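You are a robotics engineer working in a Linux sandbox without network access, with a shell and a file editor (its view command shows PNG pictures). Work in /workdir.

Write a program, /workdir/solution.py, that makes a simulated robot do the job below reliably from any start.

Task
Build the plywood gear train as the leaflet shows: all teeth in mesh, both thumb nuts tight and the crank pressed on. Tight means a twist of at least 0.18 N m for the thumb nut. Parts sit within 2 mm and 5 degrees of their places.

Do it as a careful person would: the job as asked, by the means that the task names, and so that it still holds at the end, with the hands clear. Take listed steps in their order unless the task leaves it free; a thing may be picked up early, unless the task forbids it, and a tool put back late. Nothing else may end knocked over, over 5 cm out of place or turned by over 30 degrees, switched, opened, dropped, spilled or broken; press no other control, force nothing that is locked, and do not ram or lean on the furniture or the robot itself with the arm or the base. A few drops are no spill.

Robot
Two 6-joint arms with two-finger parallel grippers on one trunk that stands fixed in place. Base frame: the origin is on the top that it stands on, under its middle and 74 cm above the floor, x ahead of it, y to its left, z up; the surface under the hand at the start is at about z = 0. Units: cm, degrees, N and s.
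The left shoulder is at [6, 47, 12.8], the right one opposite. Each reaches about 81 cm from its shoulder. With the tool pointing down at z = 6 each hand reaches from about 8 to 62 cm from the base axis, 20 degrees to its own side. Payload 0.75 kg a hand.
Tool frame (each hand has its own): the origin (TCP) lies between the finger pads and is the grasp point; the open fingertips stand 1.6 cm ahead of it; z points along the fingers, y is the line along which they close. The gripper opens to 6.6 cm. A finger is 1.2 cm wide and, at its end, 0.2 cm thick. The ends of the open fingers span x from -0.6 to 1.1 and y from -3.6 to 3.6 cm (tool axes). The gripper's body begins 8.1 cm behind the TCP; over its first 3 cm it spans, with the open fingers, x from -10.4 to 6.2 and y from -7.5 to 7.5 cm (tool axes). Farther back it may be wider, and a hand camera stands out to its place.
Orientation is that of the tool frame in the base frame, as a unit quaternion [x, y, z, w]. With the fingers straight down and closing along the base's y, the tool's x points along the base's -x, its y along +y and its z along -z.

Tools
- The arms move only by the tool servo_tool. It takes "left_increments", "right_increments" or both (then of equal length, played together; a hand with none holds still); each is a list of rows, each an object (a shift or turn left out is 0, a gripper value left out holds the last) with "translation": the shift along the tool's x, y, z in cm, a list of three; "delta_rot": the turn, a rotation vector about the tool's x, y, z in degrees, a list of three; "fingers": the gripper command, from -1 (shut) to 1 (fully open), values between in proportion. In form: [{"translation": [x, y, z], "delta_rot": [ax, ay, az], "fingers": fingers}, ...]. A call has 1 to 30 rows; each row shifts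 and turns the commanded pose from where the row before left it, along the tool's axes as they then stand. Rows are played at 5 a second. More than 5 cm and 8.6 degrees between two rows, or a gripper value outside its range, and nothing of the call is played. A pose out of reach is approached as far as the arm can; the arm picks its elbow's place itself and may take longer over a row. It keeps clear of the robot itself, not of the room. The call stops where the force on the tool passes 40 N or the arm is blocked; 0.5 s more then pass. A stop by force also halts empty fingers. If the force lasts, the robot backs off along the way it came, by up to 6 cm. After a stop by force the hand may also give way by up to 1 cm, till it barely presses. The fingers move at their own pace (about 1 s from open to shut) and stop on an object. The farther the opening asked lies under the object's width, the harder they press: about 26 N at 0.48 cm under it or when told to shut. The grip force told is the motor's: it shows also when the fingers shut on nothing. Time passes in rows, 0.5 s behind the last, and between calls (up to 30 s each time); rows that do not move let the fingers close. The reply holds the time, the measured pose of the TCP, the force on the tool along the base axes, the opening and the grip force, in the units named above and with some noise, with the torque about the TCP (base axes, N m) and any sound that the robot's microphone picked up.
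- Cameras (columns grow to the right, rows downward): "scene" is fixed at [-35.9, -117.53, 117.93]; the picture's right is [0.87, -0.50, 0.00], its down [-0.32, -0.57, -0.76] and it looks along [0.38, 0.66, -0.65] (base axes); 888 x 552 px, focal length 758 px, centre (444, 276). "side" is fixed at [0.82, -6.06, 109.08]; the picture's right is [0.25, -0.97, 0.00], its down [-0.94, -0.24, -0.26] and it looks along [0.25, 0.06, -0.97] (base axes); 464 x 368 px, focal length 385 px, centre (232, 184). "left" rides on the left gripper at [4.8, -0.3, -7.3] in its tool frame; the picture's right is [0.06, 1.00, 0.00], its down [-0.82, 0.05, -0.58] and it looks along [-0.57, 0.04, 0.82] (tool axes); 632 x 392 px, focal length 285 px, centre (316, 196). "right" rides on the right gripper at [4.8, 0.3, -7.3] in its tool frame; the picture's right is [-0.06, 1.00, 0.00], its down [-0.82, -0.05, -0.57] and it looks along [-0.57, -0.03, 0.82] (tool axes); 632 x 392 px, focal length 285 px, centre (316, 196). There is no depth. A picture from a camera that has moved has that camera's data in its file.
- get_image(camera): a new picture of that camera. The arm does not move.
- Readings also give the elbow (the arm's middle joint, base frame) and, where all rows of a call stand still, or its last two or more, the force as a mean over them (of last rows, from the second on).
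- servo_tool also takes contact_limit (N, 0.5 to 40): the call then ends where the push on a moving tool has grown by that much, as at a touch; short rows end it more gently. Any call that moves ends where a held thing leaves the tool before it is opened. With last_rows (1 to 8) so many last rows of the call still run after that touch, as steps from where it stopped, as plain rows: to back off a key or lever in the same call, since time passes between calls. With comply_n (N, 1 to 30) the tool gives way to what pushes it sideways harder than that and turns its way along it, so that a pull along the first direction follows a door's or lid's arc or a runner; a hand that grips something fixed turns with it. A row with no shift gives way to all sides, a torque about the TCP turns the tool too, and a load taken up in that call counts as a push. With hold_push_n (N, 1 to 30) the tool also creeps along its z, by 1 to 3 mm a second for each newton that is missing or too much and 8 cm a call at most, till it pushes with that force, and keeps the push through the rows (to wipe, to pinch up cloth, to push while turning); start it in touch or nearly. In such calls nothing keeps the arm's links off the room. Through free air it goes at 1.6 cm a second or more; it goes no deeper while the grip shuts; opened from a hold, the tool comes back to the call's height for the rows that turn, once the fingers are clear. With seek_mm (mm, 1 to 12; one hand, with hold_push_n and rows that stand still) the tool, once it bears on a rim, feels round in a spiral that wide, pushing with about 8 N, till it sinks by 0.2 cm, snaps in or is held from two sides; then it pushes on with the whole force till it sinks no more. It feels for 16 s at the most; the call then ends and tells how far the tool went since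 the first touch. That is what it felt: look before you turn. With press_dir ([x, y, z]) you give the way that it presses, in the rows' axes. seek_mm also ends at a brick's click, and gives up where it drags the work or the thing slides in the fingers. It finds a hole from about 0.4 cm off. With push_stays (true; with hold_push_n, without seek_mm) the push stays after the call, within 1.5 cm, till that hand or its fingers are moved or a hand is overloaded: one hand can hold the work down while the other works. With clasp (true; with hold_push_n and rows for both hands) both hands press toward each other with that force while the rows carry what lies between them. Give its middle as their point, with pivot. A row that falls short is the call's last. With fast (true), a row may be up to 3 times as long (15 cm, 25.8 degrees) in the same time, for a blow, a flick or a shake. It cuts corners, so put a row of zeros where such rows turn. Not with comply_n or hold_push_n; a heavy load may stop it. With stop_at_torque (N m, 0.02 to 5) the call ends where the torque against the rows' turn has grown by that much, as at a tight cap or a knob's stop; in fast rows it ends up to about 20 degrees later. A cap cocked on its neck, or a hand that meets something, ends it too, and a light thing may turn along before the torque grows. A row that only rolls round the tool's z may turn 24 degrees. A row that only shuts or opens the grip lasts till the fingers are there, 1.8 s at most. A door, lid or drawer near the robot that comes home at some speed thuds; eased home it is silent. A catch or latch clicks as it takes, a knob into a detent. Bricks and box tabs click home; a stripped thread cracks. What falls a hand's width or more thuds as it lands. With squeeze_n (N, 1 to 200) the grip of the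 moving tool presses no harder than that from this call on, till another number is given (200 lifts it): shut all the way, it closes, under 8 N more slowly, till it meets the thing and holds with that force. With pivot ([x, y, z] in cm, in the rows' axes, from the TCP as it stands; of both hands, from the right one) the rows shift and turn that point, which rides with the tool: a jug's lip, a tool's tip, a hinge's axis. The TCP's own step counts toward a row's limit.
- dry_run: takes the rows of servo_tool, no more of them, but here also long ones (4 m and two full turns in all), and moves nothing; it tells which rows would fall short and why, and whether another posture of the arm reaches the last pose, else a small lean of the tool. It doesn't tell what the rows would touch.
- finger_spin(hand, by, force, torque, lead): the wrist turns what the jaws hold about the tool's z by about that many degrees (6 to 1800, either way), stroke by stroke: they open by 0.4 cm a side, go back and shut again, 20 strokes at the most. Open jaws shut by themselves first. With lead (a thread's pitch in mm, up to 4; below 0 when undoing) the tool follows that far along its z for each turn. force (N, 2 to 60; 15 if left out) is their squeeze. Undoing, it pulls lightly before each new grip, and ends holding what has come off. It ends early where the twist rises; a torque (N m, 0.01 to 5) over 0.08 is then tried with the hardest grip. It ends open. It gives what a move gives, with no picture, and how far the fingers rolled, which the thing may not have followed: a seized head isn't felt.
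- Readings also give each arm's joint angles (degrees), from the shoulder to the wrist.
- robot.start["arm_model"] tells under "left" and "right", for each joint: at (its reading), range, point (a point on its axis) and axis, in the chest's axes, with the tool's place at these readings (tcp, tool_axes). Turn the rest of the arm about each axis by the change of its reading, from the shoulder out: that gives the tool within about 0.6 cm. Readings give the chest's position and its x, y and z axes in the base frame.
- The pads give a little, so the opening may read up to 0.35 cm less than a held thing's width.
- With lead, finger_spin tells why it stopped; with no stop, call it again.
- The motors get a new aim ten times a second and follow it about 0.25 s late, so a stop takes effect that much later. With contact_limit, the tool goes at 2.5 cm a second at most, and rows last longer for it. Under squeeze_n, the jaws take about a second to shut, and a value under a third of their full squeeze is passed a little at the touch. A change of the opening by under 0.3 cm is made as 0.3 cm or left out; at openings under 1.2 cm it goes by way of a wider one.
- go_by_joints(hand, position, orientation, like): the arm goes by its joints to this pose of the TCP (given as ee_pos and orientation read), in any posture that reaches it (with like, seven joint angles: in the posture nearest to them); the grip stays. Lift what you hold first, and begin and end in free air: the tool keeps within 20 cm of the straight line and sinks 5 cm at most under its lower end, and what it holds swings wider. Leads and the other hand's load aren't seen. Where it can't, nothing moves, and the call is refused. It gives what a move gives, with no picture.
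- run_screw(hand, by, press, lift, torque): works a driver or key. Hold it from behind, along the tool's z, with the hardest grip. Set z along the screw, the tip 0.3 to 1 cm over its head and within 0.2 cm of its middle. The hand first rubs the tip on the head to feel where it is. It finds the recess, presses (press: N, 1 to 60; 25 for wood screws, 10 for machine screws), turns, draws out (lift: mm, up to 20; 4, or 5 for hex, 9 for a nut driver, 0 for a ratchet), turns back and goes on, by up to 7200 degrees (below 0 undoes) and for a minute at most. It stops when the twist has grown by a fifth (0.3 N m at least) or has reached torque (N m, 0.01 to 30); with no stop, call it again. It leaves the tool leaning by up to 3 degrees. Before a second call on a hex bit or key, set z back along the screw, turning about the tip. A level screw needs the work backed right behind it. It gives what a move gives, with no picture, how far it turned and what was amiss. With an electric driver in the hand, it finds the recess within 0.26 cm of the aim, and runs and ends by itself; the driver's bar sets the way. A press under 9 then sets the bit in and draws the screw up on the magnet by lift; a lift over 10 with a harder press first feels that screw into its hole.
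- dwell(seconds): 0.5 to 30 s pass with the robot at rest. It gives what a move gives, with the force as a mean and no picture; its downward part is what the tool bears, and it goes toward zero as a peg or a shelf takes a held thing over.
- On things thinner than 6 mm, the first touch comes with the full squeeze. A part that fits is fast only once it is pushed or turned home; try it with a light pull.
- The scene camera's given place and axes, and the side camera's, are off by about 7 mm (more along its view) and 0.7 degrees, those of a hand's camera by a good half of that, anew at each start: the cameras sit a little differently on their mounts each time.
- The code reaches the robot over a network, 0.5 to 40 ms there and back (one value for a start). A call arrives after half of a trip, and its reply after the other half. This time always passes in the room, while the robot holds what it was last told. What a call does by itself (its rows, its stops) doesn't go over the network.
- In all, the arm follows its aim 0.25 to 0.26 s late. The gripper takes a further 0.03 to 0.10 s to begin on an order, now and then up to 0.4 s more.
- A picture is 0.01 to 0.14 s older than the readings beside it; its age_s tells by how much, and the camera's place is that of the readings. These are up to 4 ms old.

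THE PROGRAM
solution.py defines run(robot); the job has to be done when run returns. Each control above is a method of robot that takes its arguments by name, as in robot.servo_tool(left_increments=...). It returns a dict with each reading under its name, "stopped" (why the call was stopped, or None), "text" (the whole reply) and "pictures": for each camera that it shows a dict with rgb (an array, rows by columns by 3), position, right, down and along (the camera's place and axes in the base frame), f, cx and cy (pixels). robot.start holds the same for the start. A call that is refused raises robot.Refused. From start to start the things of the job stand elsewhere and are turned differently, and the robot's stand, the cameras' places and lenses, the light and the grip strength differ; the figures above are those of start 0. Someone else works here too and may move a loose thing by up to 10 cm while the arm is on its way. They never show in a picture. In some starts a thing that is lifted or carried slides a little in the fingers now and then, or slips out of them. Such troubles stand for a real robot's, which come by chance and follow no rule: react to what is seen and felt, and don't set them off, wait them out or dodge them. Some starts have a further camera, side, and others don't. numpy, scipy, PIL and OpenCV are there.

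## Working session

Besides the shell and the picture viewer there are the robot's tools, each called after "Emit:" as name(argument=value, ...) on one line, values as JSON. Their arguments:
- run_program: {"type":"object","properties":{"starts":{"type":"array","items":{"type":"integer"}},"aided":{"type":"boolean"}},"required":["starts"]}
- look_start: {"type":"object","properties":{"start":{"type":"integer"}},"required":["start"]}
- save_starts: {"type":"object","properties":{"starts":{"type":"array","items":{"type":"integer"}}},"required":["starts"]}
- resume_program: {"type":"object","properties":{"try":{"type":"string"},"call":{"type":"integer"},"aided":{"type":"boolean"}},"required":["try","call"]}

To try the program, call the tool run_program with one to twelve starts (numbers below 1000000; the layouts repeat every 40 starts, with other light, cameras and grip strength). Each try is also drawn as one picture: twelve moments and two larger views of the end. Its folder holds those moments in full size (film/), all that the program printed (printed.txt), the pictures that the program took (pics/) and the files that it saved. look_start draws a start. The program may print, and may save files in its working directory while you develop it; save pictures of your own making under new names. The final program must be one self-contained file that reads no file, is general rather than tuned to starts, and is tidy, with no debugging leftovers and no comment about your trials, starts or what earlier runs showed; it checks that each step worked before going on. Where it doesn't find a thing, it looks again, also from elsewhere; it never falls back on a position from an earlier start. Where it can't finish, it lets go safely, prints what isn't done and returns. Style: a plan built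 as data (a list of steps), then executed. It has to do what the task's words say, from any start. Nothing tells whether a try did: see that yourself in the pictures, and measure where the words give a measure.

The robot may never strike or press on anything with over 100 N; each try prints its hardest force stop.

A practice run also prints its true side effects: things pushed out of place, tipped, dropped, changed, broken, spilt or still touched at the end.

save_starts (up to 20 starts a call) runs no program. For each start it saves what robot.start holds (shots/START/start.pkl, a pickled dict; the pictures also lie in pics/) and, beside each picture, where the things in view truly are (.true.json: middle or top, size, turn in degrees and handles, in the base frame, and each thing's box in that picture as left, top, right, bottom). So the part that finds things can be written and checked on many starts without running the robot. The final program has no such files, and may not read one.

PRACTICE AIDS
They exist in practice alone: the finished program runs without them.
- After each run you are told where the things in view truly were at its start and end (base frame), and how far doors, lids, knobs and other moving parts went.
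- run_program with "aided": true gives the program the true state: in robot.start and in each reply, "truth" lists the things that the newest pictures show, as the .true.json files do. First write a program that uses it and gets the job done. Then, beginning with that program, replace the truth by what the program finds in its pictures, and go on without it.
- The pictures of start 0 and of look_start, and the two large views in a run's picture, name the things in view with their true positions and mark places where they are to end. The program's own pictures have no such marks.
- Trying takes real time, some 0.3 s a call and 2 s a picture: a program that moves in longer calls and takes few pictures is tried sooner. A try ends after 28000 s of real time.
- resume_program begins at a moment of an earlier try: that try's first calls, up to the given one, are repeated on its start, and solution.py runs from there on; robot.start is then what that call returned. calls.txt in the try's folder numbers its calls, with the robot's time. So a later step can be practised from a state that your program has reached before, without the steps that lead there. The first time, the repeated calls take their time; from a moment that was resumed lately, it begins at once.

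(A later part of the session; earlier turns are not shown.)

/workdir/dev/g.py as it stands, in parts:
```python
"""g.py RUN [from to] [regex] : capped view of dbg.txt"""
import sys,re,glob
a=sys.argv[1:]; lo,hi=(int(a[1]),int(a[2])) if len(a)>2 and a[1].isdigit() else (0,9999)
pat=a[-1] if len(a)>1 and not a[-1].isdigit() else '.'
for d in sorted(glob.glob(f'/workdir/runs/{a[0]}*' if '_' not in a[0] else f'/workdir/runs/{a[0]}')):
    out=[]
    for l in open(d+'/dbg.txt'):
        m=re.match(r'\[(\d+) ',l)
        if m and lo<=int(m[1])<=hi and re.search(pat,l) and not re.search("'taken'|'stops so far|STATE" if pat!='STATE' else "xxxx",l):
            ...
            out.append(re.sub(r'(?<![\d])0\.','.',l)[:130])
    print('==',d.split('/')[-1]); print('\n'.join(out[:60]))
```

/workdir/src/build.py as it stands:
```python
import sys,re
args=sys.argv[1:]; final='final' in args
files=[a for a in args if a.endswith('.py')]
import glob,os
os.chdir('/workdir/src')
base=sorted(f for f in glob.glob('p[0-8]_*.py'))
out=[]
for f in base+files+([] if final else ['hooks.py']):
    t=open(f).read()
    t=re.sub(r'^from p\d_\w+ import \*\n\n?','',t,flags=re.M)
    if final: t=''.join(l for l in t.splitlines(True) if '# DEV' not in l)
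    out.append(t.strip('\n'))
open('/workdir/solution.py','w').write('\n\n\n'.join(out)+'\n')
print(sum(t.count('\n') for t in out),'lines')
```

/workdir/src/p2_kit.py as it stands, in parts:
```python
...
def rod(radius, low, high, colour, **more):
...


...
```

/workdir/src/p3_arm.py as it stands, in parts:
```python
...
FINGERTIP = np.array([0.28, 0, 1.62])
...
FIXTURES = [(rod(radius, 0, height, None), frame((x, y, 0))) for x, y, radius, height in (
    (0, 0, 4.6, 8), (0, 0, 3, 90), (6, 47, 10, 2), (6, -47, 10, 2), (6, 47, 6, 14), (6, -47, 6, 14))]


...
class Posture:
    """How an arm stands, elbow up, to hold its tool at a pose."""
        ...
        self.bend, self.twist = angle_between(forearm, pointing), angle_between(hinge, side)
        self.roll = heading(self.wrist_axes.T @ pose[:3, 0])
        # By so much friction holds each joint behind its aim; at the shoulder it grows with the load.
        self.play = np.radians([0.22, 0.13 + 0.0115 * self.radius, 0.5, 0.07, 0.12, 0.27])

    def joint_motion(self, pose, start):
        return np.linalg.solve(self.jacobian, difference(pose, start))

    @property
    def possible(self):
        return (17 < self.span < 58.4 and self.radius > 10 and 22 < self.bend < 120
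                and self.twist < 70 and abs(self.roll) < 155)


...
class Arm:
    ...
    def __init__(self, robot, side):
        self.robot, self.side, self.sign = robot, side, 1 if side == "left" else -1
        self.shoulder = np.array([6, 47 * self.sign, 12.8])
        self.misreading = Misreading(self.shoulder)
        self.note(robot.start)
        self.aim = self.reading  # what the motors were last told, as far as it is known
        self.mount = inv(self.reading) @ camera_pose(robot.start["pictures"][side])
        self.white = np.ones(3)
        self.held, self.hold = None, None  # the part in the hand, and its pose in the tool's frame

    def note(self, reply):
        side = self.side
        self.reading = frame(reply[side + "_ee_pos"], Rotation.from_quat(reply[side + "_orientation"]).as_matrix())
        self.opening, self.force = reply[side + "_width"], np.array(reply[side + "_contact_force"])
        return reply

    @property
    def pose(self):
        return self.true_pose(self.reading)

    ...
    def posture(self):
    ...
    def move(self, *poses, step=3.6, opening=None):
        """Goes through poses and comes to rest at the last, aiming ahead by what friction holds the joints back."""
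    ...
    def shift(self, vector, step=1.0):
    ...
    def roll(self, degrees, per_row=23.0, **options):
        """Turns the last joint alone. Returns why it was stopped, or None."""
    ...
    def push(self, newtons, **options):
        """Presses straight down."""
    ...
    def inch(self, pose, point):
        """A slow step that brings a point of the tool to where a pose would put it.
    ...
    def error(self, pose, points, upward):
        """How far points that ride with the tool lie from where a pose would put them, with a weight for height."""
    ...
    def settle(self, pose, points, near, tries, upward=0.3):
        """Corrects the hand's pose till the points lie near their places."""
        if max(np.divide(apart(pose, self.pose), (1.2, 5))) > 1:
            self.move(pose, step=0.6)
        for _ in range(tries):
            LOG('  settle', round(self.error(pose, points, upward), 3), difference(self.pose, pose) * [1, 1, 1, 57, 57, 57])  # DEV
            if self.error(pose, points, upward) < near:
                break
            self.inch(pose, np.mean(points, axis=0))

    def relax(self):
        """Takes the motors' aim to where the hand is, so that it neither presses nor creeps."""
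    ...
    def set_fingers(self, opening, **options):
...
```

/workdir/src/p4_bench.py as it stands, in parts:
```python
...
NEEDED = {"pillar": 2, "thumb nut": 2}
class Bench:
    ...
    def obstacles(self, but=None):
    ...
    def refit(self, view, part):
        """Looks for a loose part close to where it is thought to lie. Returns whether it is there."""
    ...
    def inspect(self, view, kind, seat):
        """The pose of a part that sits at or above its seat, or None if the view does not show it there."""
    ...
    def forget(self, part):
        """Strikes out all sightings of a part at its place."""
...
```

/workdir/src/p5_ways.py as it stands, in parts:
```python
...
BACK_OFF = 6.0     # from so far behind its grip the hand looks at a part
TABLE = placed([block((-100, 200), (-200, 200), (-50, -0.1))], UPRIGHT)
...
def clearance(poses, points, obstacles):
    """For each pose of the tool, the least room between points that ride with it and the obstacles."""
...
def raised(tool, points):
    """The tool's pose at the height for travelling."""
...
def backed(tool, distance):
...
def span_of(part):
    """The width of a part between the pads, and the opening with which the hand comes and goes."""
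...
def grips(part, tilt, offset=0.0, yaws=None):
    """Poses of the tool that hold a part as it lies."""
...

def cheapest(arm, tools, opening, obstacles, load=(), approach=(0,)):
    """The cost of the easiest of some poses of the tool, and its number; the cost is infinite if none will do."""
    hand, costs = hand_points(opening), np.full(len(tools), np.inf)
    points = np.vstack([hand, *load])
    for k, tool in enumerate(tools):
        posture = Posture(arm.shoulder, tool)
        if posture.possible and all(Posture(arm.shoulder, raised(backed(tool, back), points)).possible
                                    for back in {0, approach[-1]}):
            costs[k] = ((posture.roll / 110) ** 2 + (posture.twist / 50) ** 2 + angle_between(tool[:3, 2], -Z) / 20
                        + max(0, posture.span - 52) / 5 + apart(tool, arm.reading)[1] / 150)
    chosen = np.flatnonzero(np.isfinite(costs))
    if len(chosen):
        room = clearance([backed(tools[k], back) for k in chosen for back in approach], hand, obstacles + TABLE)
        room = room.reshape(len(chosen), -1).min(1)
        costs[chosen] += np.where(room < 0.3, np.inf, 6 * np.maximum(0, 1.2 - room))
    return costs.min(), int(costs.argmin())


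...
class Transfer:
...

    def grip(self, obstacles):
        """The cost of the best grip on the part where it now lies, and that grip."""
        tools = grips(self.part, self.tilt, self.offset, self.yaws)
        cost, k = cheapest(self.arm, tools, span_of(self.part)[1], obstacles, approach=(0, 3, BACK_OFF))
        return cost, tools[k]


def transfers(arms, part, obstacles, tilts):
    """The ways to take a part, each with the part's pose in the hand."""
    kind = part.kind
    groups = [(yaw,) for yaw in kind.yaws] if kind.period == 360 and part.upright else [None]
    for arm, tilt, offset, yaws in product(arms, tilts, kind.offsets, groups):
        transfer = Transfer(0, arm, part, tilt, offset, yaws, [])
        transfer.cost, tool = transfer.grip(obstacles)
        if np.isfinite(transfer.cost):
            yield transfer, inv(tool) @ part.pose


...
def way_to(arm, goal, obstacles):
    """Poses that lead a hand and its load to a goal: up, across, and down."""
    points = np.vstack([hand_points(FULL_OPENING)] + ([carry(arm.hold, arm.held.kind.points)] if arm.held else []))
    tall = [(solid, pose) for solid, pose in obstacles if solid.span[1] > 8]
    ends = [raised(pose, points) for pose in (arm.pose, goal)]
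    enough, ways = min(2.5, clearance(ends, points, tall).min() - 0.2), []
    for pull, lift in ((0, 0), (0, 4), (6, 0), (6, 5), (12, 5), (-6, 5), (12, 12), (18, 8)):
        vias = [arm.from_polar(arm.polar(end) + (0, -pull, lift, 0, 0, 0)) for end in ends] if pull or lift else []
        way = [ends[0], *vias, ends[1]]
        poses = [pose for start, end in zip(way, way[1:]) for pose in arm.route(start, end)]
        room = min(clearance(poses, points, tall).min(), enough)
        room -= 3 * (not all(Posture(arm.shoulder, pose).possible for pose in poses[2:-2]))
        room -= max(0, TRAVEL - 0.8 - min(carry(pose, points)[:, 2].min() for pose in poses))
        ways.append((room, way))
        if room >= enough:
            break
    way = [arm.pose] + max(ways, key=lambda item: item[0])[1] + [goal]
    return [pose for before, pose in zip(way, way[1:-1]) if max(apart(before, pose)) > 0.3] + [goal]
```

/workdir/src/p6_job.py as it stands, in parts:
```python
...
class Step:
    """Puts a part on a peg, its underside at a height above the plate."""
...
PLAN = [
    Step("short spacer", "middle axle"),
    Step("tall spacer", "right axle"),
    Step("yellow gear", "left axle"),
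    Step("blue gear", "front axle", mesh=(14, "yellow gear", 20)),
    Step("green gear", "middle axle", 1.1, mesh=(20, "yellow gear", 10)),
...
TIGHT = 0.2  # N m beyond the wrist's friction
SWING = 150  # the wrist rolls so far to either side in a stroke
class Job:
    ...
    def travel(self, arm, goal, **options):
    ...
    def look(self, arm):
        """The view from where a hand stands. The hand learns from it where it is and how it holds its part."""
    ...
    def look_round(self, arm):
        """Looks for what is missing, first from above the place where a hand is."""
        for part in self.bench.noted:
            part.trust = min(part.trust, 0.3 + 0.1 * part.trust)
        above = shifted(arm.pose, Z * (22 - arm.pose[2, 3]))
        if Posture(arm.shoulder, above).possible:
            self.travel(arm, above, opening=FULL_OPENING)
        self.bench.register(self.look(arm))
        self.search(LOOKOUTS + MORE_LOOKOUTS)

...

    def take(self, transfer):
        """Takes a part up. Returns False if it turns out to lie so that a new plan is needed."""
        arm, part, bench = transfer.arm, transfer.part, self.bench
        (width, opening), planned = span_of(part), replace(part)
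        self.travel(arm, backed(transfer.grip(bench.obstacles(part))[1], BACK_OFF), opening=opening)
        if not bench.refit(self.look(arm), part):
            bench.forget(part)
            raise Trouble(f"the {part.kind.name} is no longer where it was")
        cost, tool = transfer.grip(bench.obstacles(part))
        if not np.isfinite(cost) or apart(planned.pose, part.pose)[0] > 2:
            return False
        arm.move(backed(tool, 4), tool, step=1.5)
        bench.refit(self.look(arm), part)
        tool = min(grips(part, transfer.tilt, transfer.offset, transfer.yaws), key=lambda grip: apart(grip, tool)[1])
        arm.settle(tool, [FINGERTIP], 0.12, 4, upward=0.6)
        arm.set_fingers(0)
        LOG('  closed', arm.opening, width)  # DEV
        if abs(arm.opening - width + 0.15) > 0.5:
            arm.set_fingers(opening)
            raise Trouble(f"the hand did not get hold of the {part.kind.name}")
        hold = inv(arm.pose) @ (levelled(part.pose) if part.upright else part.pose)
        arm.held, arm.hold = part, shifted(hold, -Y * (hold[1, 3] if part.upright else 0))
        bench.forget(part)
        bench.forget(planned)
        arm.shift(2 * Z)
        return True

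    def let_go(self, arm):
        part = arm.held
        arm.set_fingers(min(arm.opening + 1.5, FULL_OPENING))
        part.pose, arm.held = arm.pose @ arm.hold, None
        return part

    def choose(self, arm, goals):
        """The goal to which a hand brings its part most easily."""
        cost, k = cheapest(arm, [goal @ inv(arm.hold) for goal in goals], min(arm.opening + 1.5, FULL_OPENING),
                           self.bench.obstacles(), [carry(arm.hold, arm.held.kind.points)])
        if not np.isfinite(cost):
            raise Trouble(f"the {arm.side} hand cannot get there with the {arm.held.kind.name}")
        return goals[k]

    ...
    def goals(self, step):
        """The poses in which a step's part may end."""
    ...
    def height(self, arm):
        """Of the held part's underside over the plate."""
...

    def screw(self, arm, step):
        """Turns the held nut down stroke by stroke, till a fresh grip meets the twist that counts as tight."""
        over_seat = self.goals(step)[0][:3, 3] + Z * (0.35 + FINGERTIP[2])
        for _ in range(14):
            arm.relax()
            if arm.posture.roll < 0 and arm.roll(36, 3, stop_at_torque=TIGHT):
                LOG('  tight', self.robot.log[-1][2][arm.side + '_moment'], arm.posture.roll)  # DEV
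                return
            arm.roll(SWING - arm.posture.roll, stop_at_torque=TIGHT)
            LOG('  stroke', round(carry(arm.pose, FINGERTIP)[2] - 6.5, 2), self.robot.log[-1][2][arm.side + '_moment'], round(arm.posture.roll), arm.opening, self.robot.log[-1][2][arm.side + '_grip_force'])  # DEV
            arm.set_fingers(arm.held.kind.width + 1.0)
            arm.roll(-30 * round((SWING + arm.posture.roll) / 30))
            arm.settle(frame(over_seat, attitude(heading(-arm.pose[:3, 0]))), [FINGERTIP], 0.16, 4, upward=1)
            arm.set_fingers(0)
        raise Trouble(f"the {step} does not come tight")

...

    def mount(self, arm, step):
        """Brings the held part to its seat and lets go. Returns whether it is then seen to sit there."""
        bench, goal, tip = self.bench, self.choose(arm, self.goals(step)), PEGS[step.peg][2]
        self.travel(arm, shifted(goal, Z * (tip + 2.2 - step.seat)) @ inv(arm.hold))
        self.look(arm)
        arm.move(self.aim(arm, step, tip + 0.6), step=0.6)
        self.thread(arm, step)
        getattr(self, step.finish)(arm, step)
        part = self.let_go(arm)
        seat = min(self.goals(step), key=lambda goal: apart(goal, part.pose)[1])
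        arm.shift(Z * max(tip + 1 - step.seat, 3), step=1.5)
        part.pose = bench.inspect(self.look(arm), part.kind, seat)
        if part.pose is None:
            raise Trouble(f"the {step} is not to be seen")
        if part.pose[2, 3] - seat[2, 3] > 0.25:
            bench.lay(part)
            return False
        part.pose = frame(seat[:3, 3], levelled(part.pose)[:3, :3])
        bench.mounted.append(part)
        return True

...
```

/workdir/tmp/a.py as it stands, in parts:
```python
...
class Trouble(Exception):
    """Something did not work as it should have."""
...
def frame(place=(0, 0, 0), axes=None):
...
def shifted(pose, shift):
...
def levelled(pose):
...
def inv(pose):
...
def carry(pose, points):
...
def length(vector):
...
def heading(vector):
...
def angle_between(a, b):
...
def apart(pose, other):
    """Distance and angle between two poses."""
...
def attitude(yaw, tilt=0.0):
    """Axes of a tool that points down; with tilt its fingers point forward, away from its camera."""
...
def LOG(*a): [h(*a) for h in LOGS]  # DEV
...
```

```bash
cd /workdir/src; cp -r /workdir/src /workdir/src_bak_018; python - <<'E'
import re
def sub(f,a,b):
    t=open(f).read(); assert t.count(a)==1,(f,a,t.count(a)); open(f,'w').write(t.replace(a,b))
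sub('p3_arm.py','(6, 47, 10, 2), (6, -47, 10, 2), (6, 47, 6, 14), (6, -47, 6, 14))]','(6, 47, 10, 2), (6, -47, 10, 2), (6, 47, 6, 14), (6, -47, 6, 14))]\nSHOULDER_ROOM = [(rod(9.6, 3, 12, None), frame((6, y, 0))) for y in (47, -47)]  # which the arms keep clear of')
sub('p3_arm.py','''    @property
    def possible(self):
        return (17 < self.span < 58.4 and self.radius > 10 and 22 < self.bend < 120
                and self.twist < 70 and abs(self.roll) < 155)
''','''    def possible(self, margin=1.0):
        """Whether the arm can stand so. A plan keeps a margin that is not needed when it is carried out."""
        lengths = self.span - 16, 59.2 - self.span, self.radius - 9
        angles = self.bend - 18, 124 - self.bend, 76 - self.twist, 162 - abs(self.roll)
        return min(lengths) > 0.8 * margin and min(angles) > 5 * margin
''')
sub('p3_arm.py','''        self.held, self.hold = None, None  # the part in the hand, and its pose in the tool's frame
''','''        self.held, self.hold = None, None  # the part in the hand, and its pose in the tool's frame
        self.shunned = []                  # grips that have failed
''')
sub('p3_arm.py','''reply[side + "_width"], np.array(reply[side + "_contact_force"])
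''','''reply[side + "_width"], np.array(reply[side + "_contact_force"])
        self.twist = -np.dot(reply[side + "_moment"], self.reading[:3, 2])
''')
sub('p5_ways.py','''def cheapest(arm, tools, opening, obstacles, load=(), approach=(0,)):''','''def cheapest(arm, tools, opening, obstacles, load=(), approach=(0,), margin=1.0):''')
sub('p5_ways.py','''        if posture.possible and all(Posture(arm.shoulder, raised(backed(tool, back), points)).possible
                                    for back in {0, approach[-1]}):
            costs[k] = ((posture.roll / 110) ** 2 + (posture.twist / 50) ** 2 + angle_between(tool[:3, 2], -Z) / 20
                        + max(0, posture.span - 52) / 5 + apart(tool, arm.reading)[1] / 150)
''','''        if posture.possible(margin) and all(Posture(arm.shoulder, raised(backed(tool, back), points)).possible(margin)
                                            for back in {0, approach[-1]}):
            costs[k] = ((posture.roll / 110) ** 2 + (posture.twist / 50) ** 2 + angle_between(tool[:3, 2], -Z) / 20
                        + max(0, posture.span - 52) / 5 + apart(tool, arm.reading)[1] / 150
                        + sum(3 * np.exp(-length(np.divide(apart(tool, other), (3, 40))) ** 2) for other in arm.shunned))
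''')
sub('p5_ways.py','''        room = clearance([backed(tools[k], back) for k in chosen for back in approach], hand, obstacles + TABLE)
        room = room.reshape(len(chosen), -1).min(1)
        costs[chosen] += np.where(room < 0.3, np.inf, 6 * np.maximum(0, 1.2 - room))
''','''        poses = [backed(tools[k], back) for k in chosen for back in approach]
        room = clearance(poses, hand, obstacles + TABLE + SHOULDER_ROOM).reshape(len(chosen), -1).min(1)
        costs[chosen] += np.where(room < 0.6 * margin - 0.3, np.inf, 6 * np.maximum(0, 1.2 - room))
''')
sub('p5_ways.py','''    def grip(self, obstacles):''','''    def grip(self, obstacles, margin=0.0):''')
sub('p5_ways.py','''obstacles, approach=(0, 3, BACK_OFF))''','''obstacles, (), (0, 3, BACK_OFF), margin)''')
sub('p5_ways.py','''transfer.cost, tool = transfer.grip(obstacles)''','''transfer.cost, tool = transfer.grip(obstacles, 1.0)''')
sub('p5_ways.py','''    tall = [(solid, pose) for solid, pose in obstacles if solid.span[1] > 8]''','''    tall = [(solid, pose) for solid, pose in obstacles + SHOULDER_ROOM if solid.span[1] > 8]''')
sub('p5_ways.py','''Posture(arm.shoulder, pose).possible for pose in poses[2:-2]''','''Posture(arm.shoulder, pose).possible(0.3) for pose in poses[2:-2]''')
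sub('p6_job.py','''if Posture(arm.shoulder, above).possible:''','''if Posture(arm.shoulder, above).possible():''')
sub('p6_job.py','''[carry(arm.hold, arm.held.kind.points)])
        if not''','''[carry(arm.hold, arm.held.kind.points)], margin=0)
        if not''')
t=open('p6_job.py').read()
a,b=t.index('    def take(self, transfer):'),t.index('    def let_go(self, arm):')
t=t[:a]+'''    def check_on(self, arm, part):
        """Looks where exactly a part lies that a hand is about to take."""
        if not self.bench.refit(self.look(arm), part):
            self.bench.forget(part)
            raise Trouble(f"the {part.kind.name} is no longer where it was")

    def take(self, transfer):
        """Takes a part up. Returns False if it turns out to lie so that a new plan is needed."""
        arm, part, bench = transfer.arm, transfer.part, self.bench
        (width, opening), planned = span_of(part), replace(part)
        self.travel(arm, backed(transfer.grip(bench.obstacles(part))[1], BACK_OFF), opening=opening)
        self.check_on(arm, part)
        cost, tool = transfer.grip(bench.obstacles(part))
        if not np.isfinite(cost) or apart(planned.pose, part.pose)[0] > 2:
            return False
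        arm.move(backed(tool, 4), tool, step=1.5)
        self.check_on(arm, part)
        tool = min(grips(part, transfer.tilt, transfer.offset, transfer.yaws), key=lambda grip: apart(grip, tool)[1])
        if arm.settle(tool, [FINGERTIP], 0.12, 4, upward=0.6) < 0.4:
            arm.set_fingers(0)
        LOG('  closed', arm.opening, width)  # DEV
        if abs(arm.opening - width + 0.15) > 0.5:
            arm.set_fingers(opening)
            arm.shunned.append(tool)
            raise Trouble(f"the hand did not get hold of the {part.kind.name}")
        hold = inv(arm.pose) @ (levelled(part.pose) if part.upright else part.pose)
        arm.held, arm.hold = part, shifted(hold, -Y * (hold[1, 3] if part.upright else 0))
        bench.forget(part)
        bench.forget(planned)
        arm.shift(2 * Z)
        return True

'''+t[b:]
a,b=t.index('    def screw(self, arm, step):'),t.index('    def mount(self, arm, step):')
t=t[:a]+'''    def regrip(self, arm, step):
        """Lets the nut go, rolls the wrist back and takes the nut anew by two of its flats."""
        slipped = arm.opening < arm.held.kind.width - 0.3
        arm.set_fingers(arm.held.kind.width + 1.0)
        arm.roll(-30 * round((SWING + arm.posture.roll) / 30))
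        grip = self.goals(step)[0][:3, 3] + Z * (0.3 + FINGERTIP[2])
        arm.settle(frame(grip, attitude(heading(-arm.pose[:3, 0]))), [FINGERTIP], 0.16, 4, upward=1)
        arm.set_fingers(0)

    def tighten(self, arm, friction):
        """Turns a nut that has met its seat on in small steps, as hard as the fingers can. Returns the twist."""
        twists = [0.0]
        while len(twists) < 18 and max(twists[:-5], default=0) < 0.12 and arm.opening > arm.held.kind.width - 0.2:
            arm.roll(4, 2.5)
            twists.append(arm.twist - friction)
            LOG('   twist', round(arm.twist, 2), round(arm.posture.roll, 1), arm.opening)  # DEV
        return max(twists)

    def screw(self, arm, step):
        """Turns the held nut down stroke by stroke, then tightens it."""
        frictions = []
        for _ in range(16):
            arm.relax()
            seated = arm.roll(SWING - arm.posture.roll, 12, stop_at_torque=0.08)
            LOG('  stroke', round(carry(arm.pose, FINGERTIP)[2] - 6.5, 2), round(arm.twist, 2), round(arm.posture.roll), arm.opening, self.robot.log[-1][2][arm.side + '_grip_force'], bool(seated))  # DEV
            if not seated:
                frictions.append(arm.twist)
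            self.regrip(arm, step)
            if seated and frictions and self.tighten(arm, np.median(frictions)) > TIGHT:
                return
        raise Trouble(f"the {step} does not come tight")

    def press(self, arm, step):
        self.look(arm)
        for force in (5, 10):
            reply = arm.push(force)
            LOG('  press', force, round(self.height(arm) - step.seat, 2), arm.force)  # DEV
            self.look(arm)
            LOG('  pressed', round(self.height(arm) - step.seat, 2))  # DEV
        part, seat = self.let_go(arm), self.goals(step)[0]
        arm.shift(2 * Z)
        self.bench.inspect(self.look(arm), part.kind, seat)
        arm.set_fingers(1.65)
        facing = attitude(heading(-arm.pose[:3, 0]))
        above = frame(carry(seat, Z * 1.2) + Z * (part.pose[2, 3] - seat[2, 3] + 0.4) - facing @ FINGERTIP, facing)
        arm.settle(above, [FINGERTIP], 0.1, 5)
        for force in (6, 12, 18, 24, 30):
            reply = arm.push(force)
            LOG('  press tips', force, carry(arm.pose, FINGERTIP) - carry(seat, Z * 1.2), arm.force, arm.opening)  # DEV
            self.bench.inspect(self.look(arm), part.kind, seat)
        arm.held, arm.hold = part, inv(arm.pose) @ seat

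'''+t[b:]
open('p6_job.py','w').write(t)
sub('p3_arm.py','''            self.inch(pose, np.mean(points, axis=0))
''','''            self.inch(pose, np.mean(points, axis=0))
        return self.error(pose, points, upward)
''')
sub('p3_arm.py','''lie near their places."""''','''lie near their places. Returns how far off they stay."""''')
E
grep -n "possible" *.py | grep -v "^x_"; cat ../dev/pl1.py; cat ../dev/pl2.py
```

```text
p3_arm.py:65:    def possible(self, margin=1.0):
p5_ways.py:54:        if posture.possible(margin) and all(Posture(arm.shoulder, raised(backed(tool, back), points)).possible(margin)
p5_ways.py:167:        room -= 3 * (not all(Posture(arm.shoulder, pose).possible(0.3) for pose in poses[2:-2]))
p6_job.py:116:        if Posture(arm.shoulder, above).possible():
p9_survey_test.py:11:            r=arm.move(goal); print(side,Posture(arm.shoulder,goal).possible,r['stopped'],np.round(difference(arm.reading,goal)*[1,1,1,57,57,57],2))
from rp import *
from p5_ways import *
import time
PL=[("short spacer","middle axle",0),("tall spacer","right axle",0),("yellow gear","left axle",0),("blue gear","front axle",0),("green gear","middle axle",1.1),("red gear","right axle",2.2),("pillar","left stud",0),("pillar","right stud",0),("bridge","both studs",4.1),("thumb nut","left stud",4.7),("thumb nut","right stud",4.7),("crank","shaft",3.05)]
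class R: start=pickle.load(open('/workdir/shots/0/start.pkl','rb'))
def bench(s):
    B=Bench(); B.plate=LAY[s]['plate']
    for t in LAY[s]['things']:
        n=NAME.get(t['name'],t['name']); c=np.array(t['centre'])
        if n=='leaflet': B.leaflet=frame((*c[:2],0),turn(Z,t['yaw']+90))@frame((-9.65,0,0))
        elif n=='crank':
            P=frame(axes=turn(Z,t['yaw']))@KINDS[n].rests[0]; P=shifted(P,(c-carry(P,(1.15,0,1.5)))*(1,1,0)); B.loose.append(Part(KINDS[n],P))
        elif n=='bridge': P=frame((*c[:2],1.4),turn(Z,t['yaw']+90)); B.loose.append(Part(KINDS[n],P)); B.rest=P
        elif n in KINDS: B.loose.append(Part(KINDS[n],frame((*c[:2],0),turn(Z,t['yaw']))))
    return B
if __name__=='__main__':
  for s in map(int,sys.argv[1:]):
    arms=[Arm(R,h) for h in('left','right')]; B=bench(s); out=[]; t0=time.time()
    for name,peg,z in PL:
        G=B.plate@frame((*PEGS[peg][:2],z))
        goals=[G] if name=='bridge' else [spun(G,-90)] if name=='crank' else [spun(G,a) for a in range(0,360,18)]
        tilts=(0,) if name in('thumb nut','crank') else TILTS[:5] if name=='bridge' else (0,10,20,-12)
        part=min((p for p in B.loose if p.kind.name==name),key=lambda p:-p.pose[1,3]*np.sign(PEGS[peg][1] or 1)); o=name[:3]+':'
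        for hop in range(4):
            T=plan_transfer(arms,part,goals,tilts,B.obstacles(part))
            if T is None: o+='NONE!!!!'; break
            o+=f'{T.arm.side[0]}{T.tilt}({T.cost:.0f})'
            if T.goals is goals: break
            part.pose=frame(T.goals[0][:3,3]*(1,1,0),turn(Z,37)) if len(T.goals)>1 else T.goals[0]; o+='>'
        B.loose.remove(part); part.pose=goals[0]; B.mounted.append(part); out.append(o)
    print(s,' '.join(out),f'{time.time()-t0:.0f}s',flush=True)
from pl1 import *
for s in range(40):
    arms=[Arm(R,h) for h in('left','right')]; B=bench(s)
    part=[p for p in B.loose if p.kind.name=='crank'][0]; B.loose=[part]
    o=[f'{t.arm.side[0]}{t.tilt}:{angle_between(h[:3,2],-Z):.0f}' for t,h in transfers(arms,part,B.obstacles(part),TILTS) if angle_between(h[:3,2],-Z)<75]
    a=min(arms,key=lambda a:length(a.shoulder-part.pose[:3,3])); d=part.pose[:3,3]-a.shoulder
    print(s,part.pose[:2,3].round(),f'r={length(d[:2]):.0f} knob dir rel {wrap(heading(part.pose[:3,2])-heading(d)):.0f}',' '.join(o))
```

```bash
cd /workdir/src; sed -i 's/self.twist = -np.dot/self.torque = -np.dot/' p3_arm.py; sed -i 's/arm\.twist/arm.torque/g' p6_job.py; cat > x_crank.py <<'E'
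PLAN[:] = [Step("blue gear", "front axle"), PLAN[-1]]
NEEDED.update({n: 0 for n in ()})
E
cat > x_nut.py <<'E'
PLAN[:] = PLAN[6:11]
E
python build.py x_crank.py; cd ../dev; timeout 500 python pl1.py 7 35 1 6 32 30 3 24 19
```

```text
1718 lines
7 sho:l10(3) tal:l0(0) yel:l0(0) blu:l0(0) gre:l-12(2) red:r10(2) pil:l20(3) pil:r10(2) bri:l0(2) thu:r0(0)>l0(1) thu:r-30(4)>r0(1) cra:r40(13)>l0(4) 10s
35 sho:l20(4) tal:r20(4) yel:l10(2) blu:l10(2) gre:l20(3) red:r0(0) pil:r20(3) pil:r10(2) bri:r0(2) thu:r0(1)>l0(1) thu:r-30(3)>r0(0) cra:r0(1)>r40(7)>r0(5) 12s
1 sho:l0(2) tal:l10(2) yel:l0(0) blu:l0(0) gre:l0(1) red:r10(2) pil:r0(0)>l0(1) pil:r10(3) bri:l0(2) thu:r0(0)>l0(1) thu:r-22(3)>r0(1) cra:r10(3)>l40(7)>l0(4) 19s
6 sho:l0(2) tal:r10(2) yel:l0(0) blu:l-12(2) gre:l0(1) red:r0(1) pil:r0(1)>l0(1) pil:r-12(4) bri:l0(3) thu:l0(1) thu:r0(0) cra:r0(3)>l40(7)>l0(4) 19s
32 sho:l20(4) tal:l-22(3)>r0(1) yel:l0(0) blu:l0(1) gre:l0(1) red:r0(0) pil:l0(1) pil:r10(2) bri:r0(2) thu:r0(1)>l0(1) thu:r0(3) cra:r-30(7)>l0(4) 15s
30 sho:l20(5) tal:l0(1)>r0(1) yel:l0(1) blu:l-22(3)>r0(1) gre:l20(3) red:r0(1) pil:r20(3) pil:r10(2) bri:r20(6) thu:r0(1)>l0(1) thu:r0(0) cra:NONE!!!! 38s
3 sho:l20(4) tal:l-22(3)>r0(1) yel:l0(0) blu:l0(1) gre:l10(2) red:r0(1) pil:r0(0)>l0(1) pil:r10(2) bri:r10(3) thu:r0(1)>l0(1) thu:r0(1) cra:r10(5)>l40(7)>l0(4) 25s
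24 sho:r0(2) tal:r-12(6) yel:l10(2) blu:l10(2) gre:l20(3) red:r0(0) pil:r10(2) pil:r10(3) bri:r0(2) thu:r0(1) thu:r-22(3)>r0(0) cra:r30(9)>r0(5) 19s
19 sho:l0(2) tal:l10(2) yel:l0(1) blu:l0(0) gre:l0(1) red:r0(1) pil:l10(2) pil:r10(3) bri:l20(5) thu:r0(1)>l0(1) thu:r0(0) cra:r-30(7)>l0(4) 8s
```

Emit:
run_program(starts=[0,1,2,3,4,5])

```text
start 0: the program ran to its end; ended at 177 s after 62 calls; force stops 0; side effects: none; picture: runs/021_start0/film.png
truly, at the start (base frame, cm): short spacer middle [28.4, 14.0, 0.6], turned 21.0 degrees; tall spacer middle [28.4, 27.4, 1.1], turned -133.0 degrees; black pillar middle [21.4, -11.8, 2.1], turned -52.0 degrees; black pillar middle [16.8, -8.5, 2.1], turned -48.0 degrees; blue gear middle [23.8, 39.9, 2.2], turned 75.0 degrees; yellow gear middle [16.9, 4.9, 0.9], turned 123.0 degrees; green gear middle [38.7, 23.9, 0.9], turned 99.0 degrees; red gear middle [5.0, -28.8, 0.9], turned 130.0 degrees; gear bridge middle [48.7, 4.6, 1.7], turned -86.0 degrees; thumb nut middle [54.5, -24.2, 0.7], turned 37.0 degrees; thumb nut middle [35.1, -27.7, 0.7], turned -39.0 degrees; orange crank middle [47.6, -31.4, 1.0], turned -18.0 degrees; bridge rest middle [48.7, 4.6, 0.7], turned -86.0 degrees; leaflet middle [67.6, 3.1, 13.3], turned -92.0 degrees
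truly, at the end (base frame, cm): short spacer middle [28.4, 14.0, 0.6], turned 21.0 degrees; tall spacer middle [28.4, 27.4, 1.1], turned -133.0 degrees; black pillar middle [21.4, -11.8, 2.1], turned -52.0 degrees; black pillar middle [16.8, -8.5, 2.1], turned -48.0 degrees; blue gear middle [29.1, -2.9, 4.0], turned 53.0 degrees; yellow gear middle [16.9, 4.9, 0.9], turned 123.0 degrees; green gear middle [38.7, 23.9, 0.9], turned 99.0 degrees; red gear middle [5.0, -28.8, 0.9], turned 130.0 degrees; gear bridge middle [48.7, 4.6, 1.7], turned -86.0 degrees; thumb nut middle [54.5, -24.2, 0.7], turned 37.0 degrees; thumb nut middle [35.1, -27.7, 0.7], turned -39.0 degrees; orange crank middle [47.6, -31.4, 1.0], turned -18.0 degrees
Stopped, because no way was found to bring the crank. Not done: crank on the shaft
4 troubles

start 1: the program ran to its end; ended at 258 s after 142 calls; force stops 0; side effects: none; picture: runs/021_start1/film.png
truly, at the start (base frame, cm): short spacer middle [20.9, 10.5, 0.6], turned 145.0 degrees; tall spacer middle [31.6, 35.8, 1.1], turned -173.0 degrees; black pillar middle [41.6, -38.2, 2.1], turned 44.0 degrees; black pillar middle [35.1, -38.2, 2.1], turned 46.0 degrees; blue gear middle [38.6, 32.8, 2.2], turned -124.0 degrees; yellow gear middle [45.4, 49.6, 0.9], turned 146.0 degrees; green gear middle [20.3, 33.6, 0.9], turned -23.0 degrees; red gear middle [28.7, -24.9, 0.9], turned 48.0 degrees; gear bridge middle [47.1, 11.7, 1.7], turned -67.0 degrees; thumb nut middle [37.3, -22.4, 0.7], turned 175.0 degrees; thumb nut middle [19.0, -42.2, 0.7], turned 152.0 degrees; orange crank middle [46.1, -6.6, 1.0], turned 116.0 degrees; bridge rest middle [47.1, 11.7, 0.7], turned -67.0 degrees; leaflet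 middle [65.7, -2.1, 13.3], turned -92.0 degrees
truly, at the end (base frame, cm): short spacer middle [20.9, 10.5, 0.6], turned 145.0 degrees; tall spacer middle [31.6, 35.8, 1.1], turned -173.0 degrees; black pillar middle [41.6, -38.2, 2.1], turned 44.0 degrees; black pillar middle [35.1, -38.2, 2.1], turned 46.0 degrees; blue gear middle [29.1, 7.1, 4.0], turned -153.0 degrees; yellow gear middle [45.4, 49.6, 0.9], turned 146.0 degrees; green gear middle [20.3, 33.6, 0.9], turned -23.0 degrees; red gear middle [28.7, -24.9, 0.9], turned 48.0 degrees; gear bridge middle [47.1, 11.7, 1.7], turned -67.0 degrees; thumb nut middle [37.3, -22.4, 0.7], turned 175.0 degrees; thumb nut middle [19.0, -42.2, 0.7], turned 152.0 degrees; orange crank middle [29.0, 6.0, 6.3], turned -97.0 degrees; bridge rest middle [47.1, 11.7, 0.7], turned -67.0 degrees
0 troubles

start 2: the program ran to its end; ended at 206 s after 109 calls; force stops 1, the hardest at 40 N; side effects: none; picture: runs/021_start2/film.png
truly, at the start (base frame, cm): short spacer middle [15.0, 23.2, 0.6], turned 61.0 degrees; tall spacer middle [43.5, 34.7, 1.1], turned -82.0 degrees; black pillar middle [24.1, -22.5, 2.1], turned -50.0 degrees; black pillar middle [15.8, -11.5, 2.1], turned -135.0 degrees; blue gear middle [15.1, 11.9, 2.2], turned -146.0 degrees; yellow gear middle [59.9, 20.7, 0.9], turned -77.0 degrees; green gear middle [28.4, 41.7, 0.9], turned 93.0 degrees; red gear middle [28.1, -44.8, 0.9], turned -82.0 degrees; gear bridge middle [46.1, 8.4, 1.7], turned -81.0 degrees; thumb nut middle [24.9, -17.9, 0.7], turned 101.0 degrees; thumb nut middle [32.8, -26.4, 0.7], turned -147.0 degrees; orange crank middle [50.6, -19.9, 1.0], turned -9.0 degrees; bridge rest middle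 [46.1, 8.4, 0.7], turned -81.0 degrees; leaflet middle [66.8, -8.4, 13.3], turned -89.0 degrees
truly, at the end (base frame, cm): short spacer middle [15.0, 23.2, 0.6], turned 61.0 degrees; tall spacer middle [43.5, 34.7, 1.1], turned -82.0 degrees; black pillar middle [24.1, -22.5, 2.1], turned -50.0 degrees; black pillar middle [15.8, -11.5, 2.1], turned -135.0 degrees; blue gear middle [29.1, 2.1, 4.0], turned -151.0 degrees; yellow gear middle [59.9, 20.7, 0.9], turned -77.0 degrees; green gear middle [28.4, 41.7, 0.9], turned 93.0 degrees; red gear middle [28.1, -44.8, 0.9], turned -82.0 degrees; gear bridge middle [46.1, 8.4, 1.7], turned -81.0 degrees; thumb nut middle [24.9, -17.9, 0.7], turned 101.0 degrees; thumb nut middle [32.8, -26.4, 0.7], turned -147.0 degrees; orange crank middle [28.0, 2.5, 6.4], turned 161.0 degrees
1 troubles

start 3: the program ran to its end; ended at 286 s after 136 calls; force stops 0; side effects: none; picture: runs/021_start3/film.png
truly, at the start (base frame, cm): short spacer middle [51.5, 18.3, 0.6], turned 33.0 degrees; tall spacer middle [12.1, 33.5, 1.1], turned 9.0 degrees; black pillar middle [46.1, -26.0, 2.1], turned -99.0 degrees; black pillar middle [39.6, -18.5, 2.1], turned -87.0 degrees; blue gear middle [18.3, 12.6, 2.2], turned -30.0 degrees; yellow gear middle [35.7, 20.6, 0.9], turned 138.0 degrees; green gear middle [21.1, 26.2, 0.9], turned -10.0 degrees; red gear middle [10.0, -27.6, 0.9], turned -17.0 degrees; gear bridge middle [47.0, -8.2, 1.7], turned -106.0 degrees; thumb nut middle [30.4, -18.6, 0.7], turned 77.0 degrees; thumb nut middle [12.9, -10.3, 0.7], turned -158.0 degrees; orange crank middle [22.8, -10.7, 1.0], turned 82.0 degrees; bridge rest middle [47.0, -8.2, 0.7], turned -106.0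 degrees; leaflet middle [65.6, 5.8, 13.3], turned -90.0 degrees
truly, at the end (base frame, cm): short spacer middle [51.5, 18.3, 0.6], turned 33.0 degrees; tall spacer middle [12.1, 33.5, 1.1], turned 9.0 degrees; black pillar middle [46.1, -26.0, 2.1], turned -99.0 degrees; black pillar middle [39.6, -18.5, 2.1], turned -87.0 degrees; blue gear middle [29.1, 2.1, 4.0], turned -38.0 degrees; yellow gear middle [35.7, 20.6, 0.9], turned 138.0 degrees; green gear middle [21.1, 26.2, 0.9], turned -10.0 degrees; red gear middle [10.0, -27.6, 0.9], turned -17.0 degrees; gear bridge middle [47.0, -8.2, 1.7], turned -106.0 degrees; thumb nut middle [30.4, -18.6, 0.7], turned 77.0 degrees; thumb nut middle [12.9, -10.3, 0.7], turned -158.0 degrees; orange crank middle [28.2, 1.4, 6.4], turned -141.0 degrees
2 troubles

start 4: the program ran to its end; ended at 164 s after 99 calls; force stops 0; side effects: none; picture: runs/021_start4/film.png
truly, at the start (base frame, cm): short spacer middle [14.7, 2.7, 0.6], turned 139.0 degrees; tall spacer middle [11.4, 18.1, 1.1], turned 50.0 degrees; black pillar middle [26.3, -8.9, 2.1], turned 82.0 degrees; black pillar middle [4.1, -27.5, 2.1], turned 56.0 degrees; blue gear middle [47.6, 28.6, 2.2], turned 51.0 degrees; yellow gear middle [38.4, 44.1, 0.9], turned 145.0 degrees; green gear middle [4.6, 26.7, 0.9], turned -104.0 degrees; red gear middle [44.1, -14.7, 0.9], turned 127.0 degrees; gear bridge middle [41.6, 5.5, 1.7], turned -94.0 degrees; thumb nut middle [22.9, -16.7, 0.7], turned -26.0 degrees; thumb nut middle [28.7, -35.3, 0.7], turned -142.0 degrees; orange crank middle [13.4, -3.5, 1.0], turned 158.0 degrees; bridge rest middle [41.6, 5.5, 0.7], turned -94.0 degrees; leaflet middle [65.0, 3.4,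 13.3], turned -87.0 degrees
truly, at the end (base frame, cm): short spacer middle [14.7, 2.7, 0.6], turned 139.0 degrees; tall spacer middle [11.4, 18.1, 1.1], turned 50.0 degrees; black pillar middle [26.3, -8.9, 2.1], turned 82.0 degrees; black pillar middle [4.1, -27.5, 2.1], turned 56.0 degrees; blue gear middle [24.1, 12.1, 4.0], turned 15.0 degrees; yellow gear middle [38.4, 44.1, 0.9], turned 145.0 degrees; green gear middle [4.6, 26.7, 0.9], turned -104.0 degrees; red gear middle [44.1, -14.7, 0.9], turned 127.0 degrees; gear bridge middle [41.6, 5.5, 1.7], turned -94.0 degrees; thumb nut middle [22.9, -16.7, 0.7], turned -26.0 degrees; thumb nut middle [28.7, -35.3, 0.7], turned -142.0 degrees; orange crank middle [24.1, 10.9, 6.3], turned -90.0 degrees
0 troubles

start 5: the program ran to its end; ended at 171 s after 99 calls; force stops 0; side effects: none; picture: runs/021_start5/film.png
truly, at the start (base frame, cm): short spacer middle [46.6, 13.5, 0.6], turned -169.0 degrees; tall spacer middle [12.8, 30.4, 1.1], turned 173.0 degrees; black pillar middle [17.7, -30.1, 2.1], turned -162.0 degrees; black pillar middle [17.4, -19.5, 2.1], turned -112.0 degrees; blue gear middle [42.8, 24.4, 2.2], turned -4.0 degrees; yellow gear middle [14.3, 15.8, 0.9], turned -160.0 degrees; green gear middle [24.3, 28.8, 0.9], turned -116.0 degrees; red gear middle [11.8, -3.1, 0.9], turned 175.0 degrees; gear bridge middle [42.1, -12.0, 1.7], turned -112.0 degrees; thumb nut middle [36.0, -33.3, 0.7], turned 169.0 degrees; thumb nut middle [46.1, -27.6, 0.7], turned 173.0 degrees; orange crank middle [27.5, -26.4, 1.0], turned 153.0 degrees; bridge rest middle [42.1, -12.0, 0.7], turned -112.0 degrees; leaflet middle [62.2, -8.0, 13.3], turned -86.0 degrees
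truly, at the end (base frame, cm): short spacer middle [46.6, 13.5, 0.6], turned -169.0 degrees; tall spacer middle [12.8, 30.4, 1.1], turned 173.0 degrees; black pillar middle [17.7, -30.1, 2.1], turned -162.0 degrees; black pillar middle [17.4, -19.5, 2.1], turned -112.0 degrees; blue gear middle [24.1, 2.1, 4.0], turned -7.0 degrees; yellow gear middle [14.3, 15.8, 0.9], turned -160.0 degrees; green gear middle [24.3, 28.8, 0.9], turned -116.0 degrees; red gear middle [11.8, -3.1, 0.9], turned 175.0 degrees; gear bridge middle [42.1, -12.0, 1.7], turned -112.0 degrees; thumb nut middle [36.0, -33.3, 0.7], turned 169.0 degrees; thumb nut middle [46.1, -27.6, 0.7], turned 173.0 degrees; orange crank middle [28.8, 2.0, 2.9], turned -137.0 degrees; bridge rest middle [42.1, -12.0, 0.7], turned -112.0 degrees
0 troubles
```

```bash
cd /workdir; python dev/g.py 021 45 200 'transfer|TROUBLE|STOPPED|inspect|press|HEARD|seek|closed|sink'
```

```text
== 021_start0
46 sink .23 [-.03 .05] [2.7 -7.9 -2.1]
47 sink .01 [-.01 .02] [3.5 -13.1 .1]
48 sink .02 [-.01 .02] [4. -10.6 1.1]
52 inspect 119 .8 [.02 -.05 -.14 .09 .15 -.31]
52 TROUBLE no way was found to bring the crank
55 TROUBLE no way was found to bring the crank
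58 TROUBLE no way was found to bring the crank
61 TROUBLE no way was found to bring the crank
== 021_start1
45 transfer blue gear on the front axle left 0 .4 True
53 closed 2.09 2.2
64 sink -.01 [.04 -.] [.5 -.6 2.9]
66 sink -.24 [.06 .01] [2.1 -2.6 6.9]
69 inspect 118 .78 [.04 . -.09 .06 .21 .15]
69 transfer crank on the shaft right 10 6.1 False
79 closed 4.54 4.7
85 transfer crank on the shaft left 40 7.0 False
95 closed 4.54 4.7
101 transfer crank on the shaft left 0 4.3 True
106 closed 2.3 2.4
114 sink -.12 [-.1 .07] [1.2 -1.7 3.4]
116 press 5 .05 [. . 8.9]
117 pressed .05
118 press 10 .05 [1.7 -1.2 12.2]
119 pressed .05
122 inspect 146 .89 [-. -.03 .08 -.19 .01 -.17]
129 press tips 6 [-. .24 -.37] [2. .5 10.3] 2.3
130 inspect 114 .77 [-.01 -.04 .08 .1 .05 -3.94]
131 press tips 12 [-.01 .14 -.48] [.1 3.7 14.2] 2.3
132 inspect 120 .82 [-. -.04 .06 .01 .01 -4.17]
133 HEARD {'heard': 'snap'}
133 press tips 18 [-.01 -.26 -1.17] [-.2 4.9 16.8] 2.3
134 inspect 121 .86 [. -.04 .03 .14 -.42 -4.4]
135 press tips 24 [-.04 -1.16 -3.58] [-1.3 1.8 10.9] 1.88
136 inspect 78 .6 [. .01 -.03 .28 -.13 -2.41]
137 press tips 30 [-. -1.17 -3.58] [-.6 1. 33.5] 1.88
138 inspect 86 .66 [.01 .01 -.03 .22 -.18 -2.3]
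141 inspect 126 .76 [. .02 -.03 .07 .05 -6.55]
== 021_start2
45 inspect 116 .78 [-.01 -. -.09 .09 .24 -.13]
45 TROUBLE no way was found to bring the crank
48 transfer crank on the shaft right 40 11.0 False
54 closed 4.55 4.7
60 transfer crank on the shaft left 0 3.5 True
69 closed 2.29 2.4
80 sink .14 [-.12 -.12] [-.3 -2.1 3.1]
81 sink -.41 [-.05 .03] [1. -2.1 5.]
83 press 5 .08 [-1.2 1.9 6.5]
84 pressed .06
85 press 10 .04 [1.6 -1.7 11.8]
86 pressed .04
89 inspect 147 .9 [-.04 .01 .06 -.25 .17 .59]
96 press tips 6 [.03 .32 -1.13] [-.3 3. 10.9] 2.26
97 inspect 116 .83 [.02 -.03 .06 .02 -.05 11.48]
98 press tips 12 [.03 -.05 -1.41] [-2.1 4.9 12.5] 2.29
99 inspect 62 .45 [.02 -.03 .05 .03 -.21 3.14]
100 press tips 18 [.03 -.96 -2.75] [-.2 -.9 11.] 2.03
101 inspect 57 .42 [.02 -.02 .08 -.02 -.21 4.64]
102 STOPPED row 4 (left hand): the force on the tool passed its limit at 40 N
102 press tips 24 [.02 -1.96 -3.25] [2.2 -7.3 -1.9] 1.14
103 inspect 68 .65 [-.08 .12 .22 -2.55 -.9 -.65]
104 press tips 30 [.37 -2.35 -3.54] [-1. 1. 30.5] 1.74
105 inspect 103 .77 [-.03 .03 .09 .21 .19 2.79]
108 inspect 121 .8 [-.02 .04 .1 .25 .05 1.81]
== 021_start3
45 sink -.26 [.06 -.04] [1.3 . 7.4]
48 inspect 118 .79 [.02 -.04 -.09 .05 .11 .24]
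48 TROUBLE no way was found to bring the crank
52 TROUBLE no way was found to bring the crank
56 transfer crank on the shaft right 0 6.5 False
64 closed 4.54 4.7
70 transfer crank on the shaft left 40 7.3 False
76 closed 4.54 4.7
82 transfer crank on the shaft left 0 4.1 True
87 closed 2.27 2.4
98 sink 1.02 [.27 -.4] [4.9 -10.2 .9]
99 sink .74 [.18 -.34] [6.4 -11.1 .9]
100 sink .06 [.07 -.18] [-1.4 3. 4.3]
103 sink .34 [.06 -.4] [6.7 -13.7 .8]
104 sink .19 [.11 -.39] [8.1 -13.3 .]
105 sink .19 [.15 -.39] [6.4 -10. 1.2]
107 STOPPED row 8 (left hand): it sank and bears again, or is held from two sides
107 seek -1.21 [-.03 -.01] 0]]
110 press 5 .08 [1.6 -1.1 7.1]
111 pressed .1
112 press 10 .09 [1.5 -1.5 12.8]
113 pressed .08
116 inspect 145 .88 [.03 -. .07 -.24 -.15 2.07]
123 press tips 6 [.08 -.18 -.77] [1. -5. 9.5] 2.27
124 inspect 123 .86 [.03 -.03 .08 -.18 -.13 3.33]
125 press tips 12 [.08 -.19 -.78] [-1. .5 15.6] 2.27
126 inspect 124 .87 [.03 -.02 .07 -.09 -.23 3.38]
127 press tips 18 [.04 -.31 -1.01] [-3. 3.9 18.8] 2.27
128 inspect 120 .83 [.03 -.03 .06 -.1 -.3 3.67]
129 press tips 24 [.09 -1.31 -3.09] [2. -7.4 10.3] 1.76
130 inspect 87 .64 [. .05 .09 .06 -.12 -1.13]
131 press tips 30 [.11 -1.33 -3.59] [-.8 -.2 34.3] 1.78
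132 inspect 74 .59 [-.02 .04 .1 -.04 -.13 -2.83]
135 inspect 114 .77 [.02 .05 .09 .02 .02 -6.48]
== 021_start4
47 inspect 121 .79 [-. .03 -.08 -. .23 -.12]
47 transfer crank on the shaft left 40 11.0 False
53 closed 4.52 4.7
59 transfer crank on the shaft left 0 4.3 True
64 closed 2.28 2.4
75 sink -.14 [.07 .01] [.1 .6 3.4]
77 HEARD {'heard': 'snap'}
77 press 5 -.01 [.3 .2 8.1]
78 pressed -.02
79 press 10 -.02 [. -.2 11.7]
80 pressed -.02
83 inspect 147 .89 [.01 . -.02 -.11 .02 -.08]
86 press tips 6 [.25 -.46 -.02] [.7 1.3 8.8] 1.71
87 inspect 117 .83 [.01 . -.03 -.11 .04 -.13]
88 press tips 12 [.25 -.47 -.02] [.3 .3 12.9] 1.71
89 inspect 121 .86 [.01 . -.03 -.07 .03 -.1]
90 press tips 18 [.26 -.47 -.02] [-1.3 3.8 19.9] 1.73
91 inspect 125 .87 [.01 -. -.04 -.1 .02 -.09]
92 press tips 24 [.27 -.48 -.02] [-2. 3.5 25.2] 1.75
93 inspect 128 .9 [.01 -.01 -.04 -.11 .03 -.07]
94 press tips 30 [.28 -.48 -.02] [-2.4 6. 33.] 1.77
95 inspect 127 .89 [.01 -.01 -.04 -.11 .03 .02]
98 inspect 140 .89 [-.03 . -.03 . -. .17]
== 021_start5
48 closed 4.54 4.7
55 transfer crank on the shaft right 0 4.0 True
63 closed 2.29 2.4
70 sink .06 [.06 .02] [-3.9 -12.8 -1.4]
71 sink -.66 [-.03 .01] [-.6 .5 3.7]
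73 press 5 .07 [-2.5 -5.8 8.8]
74 pressed .06
75 press 10 .04 [-1.3 -1.9 13.5]
76 pressed .04
79 inspect 131 .98 [-. .01 .04 . -.09 -.96]
86 press tips 6 [. .08 -1.17] [-.3 2.2 10.6] 2.29
87 inspect 106 .97 [.02 .03 .04 .03 -.02 -1.76]
88 press tips 12 [.02 .26 -1.38] [-2.2 -1. 13.3] 2.29
89 inspect 103 .97 [.02 .03 .03 .02 -.1 -2.42]
90 press tips 18 [.02 1. -2.71] [-4. -4.5 9.2] 1.98
91 inspect 89 .96 [.02 .03 .05 -.17 -.02 -5.2]
92 press tips 24 [-.02 1.17 -3.64] [-2.3 -.3 26.9] 1.84
93 inspect 73 .92 [. .01 .07 -.32 .32 -6.01]
94 press tips 30 [-. 1.28 -3.61] [-2.9 -1.4 33.2] 1.84
95 inspect 72 .94 [-.01 .01 .08 -.27 .18 -5.54]
98 inspect 93 .95 [-.01 .01 .06 -.43 .08 4.84]
```

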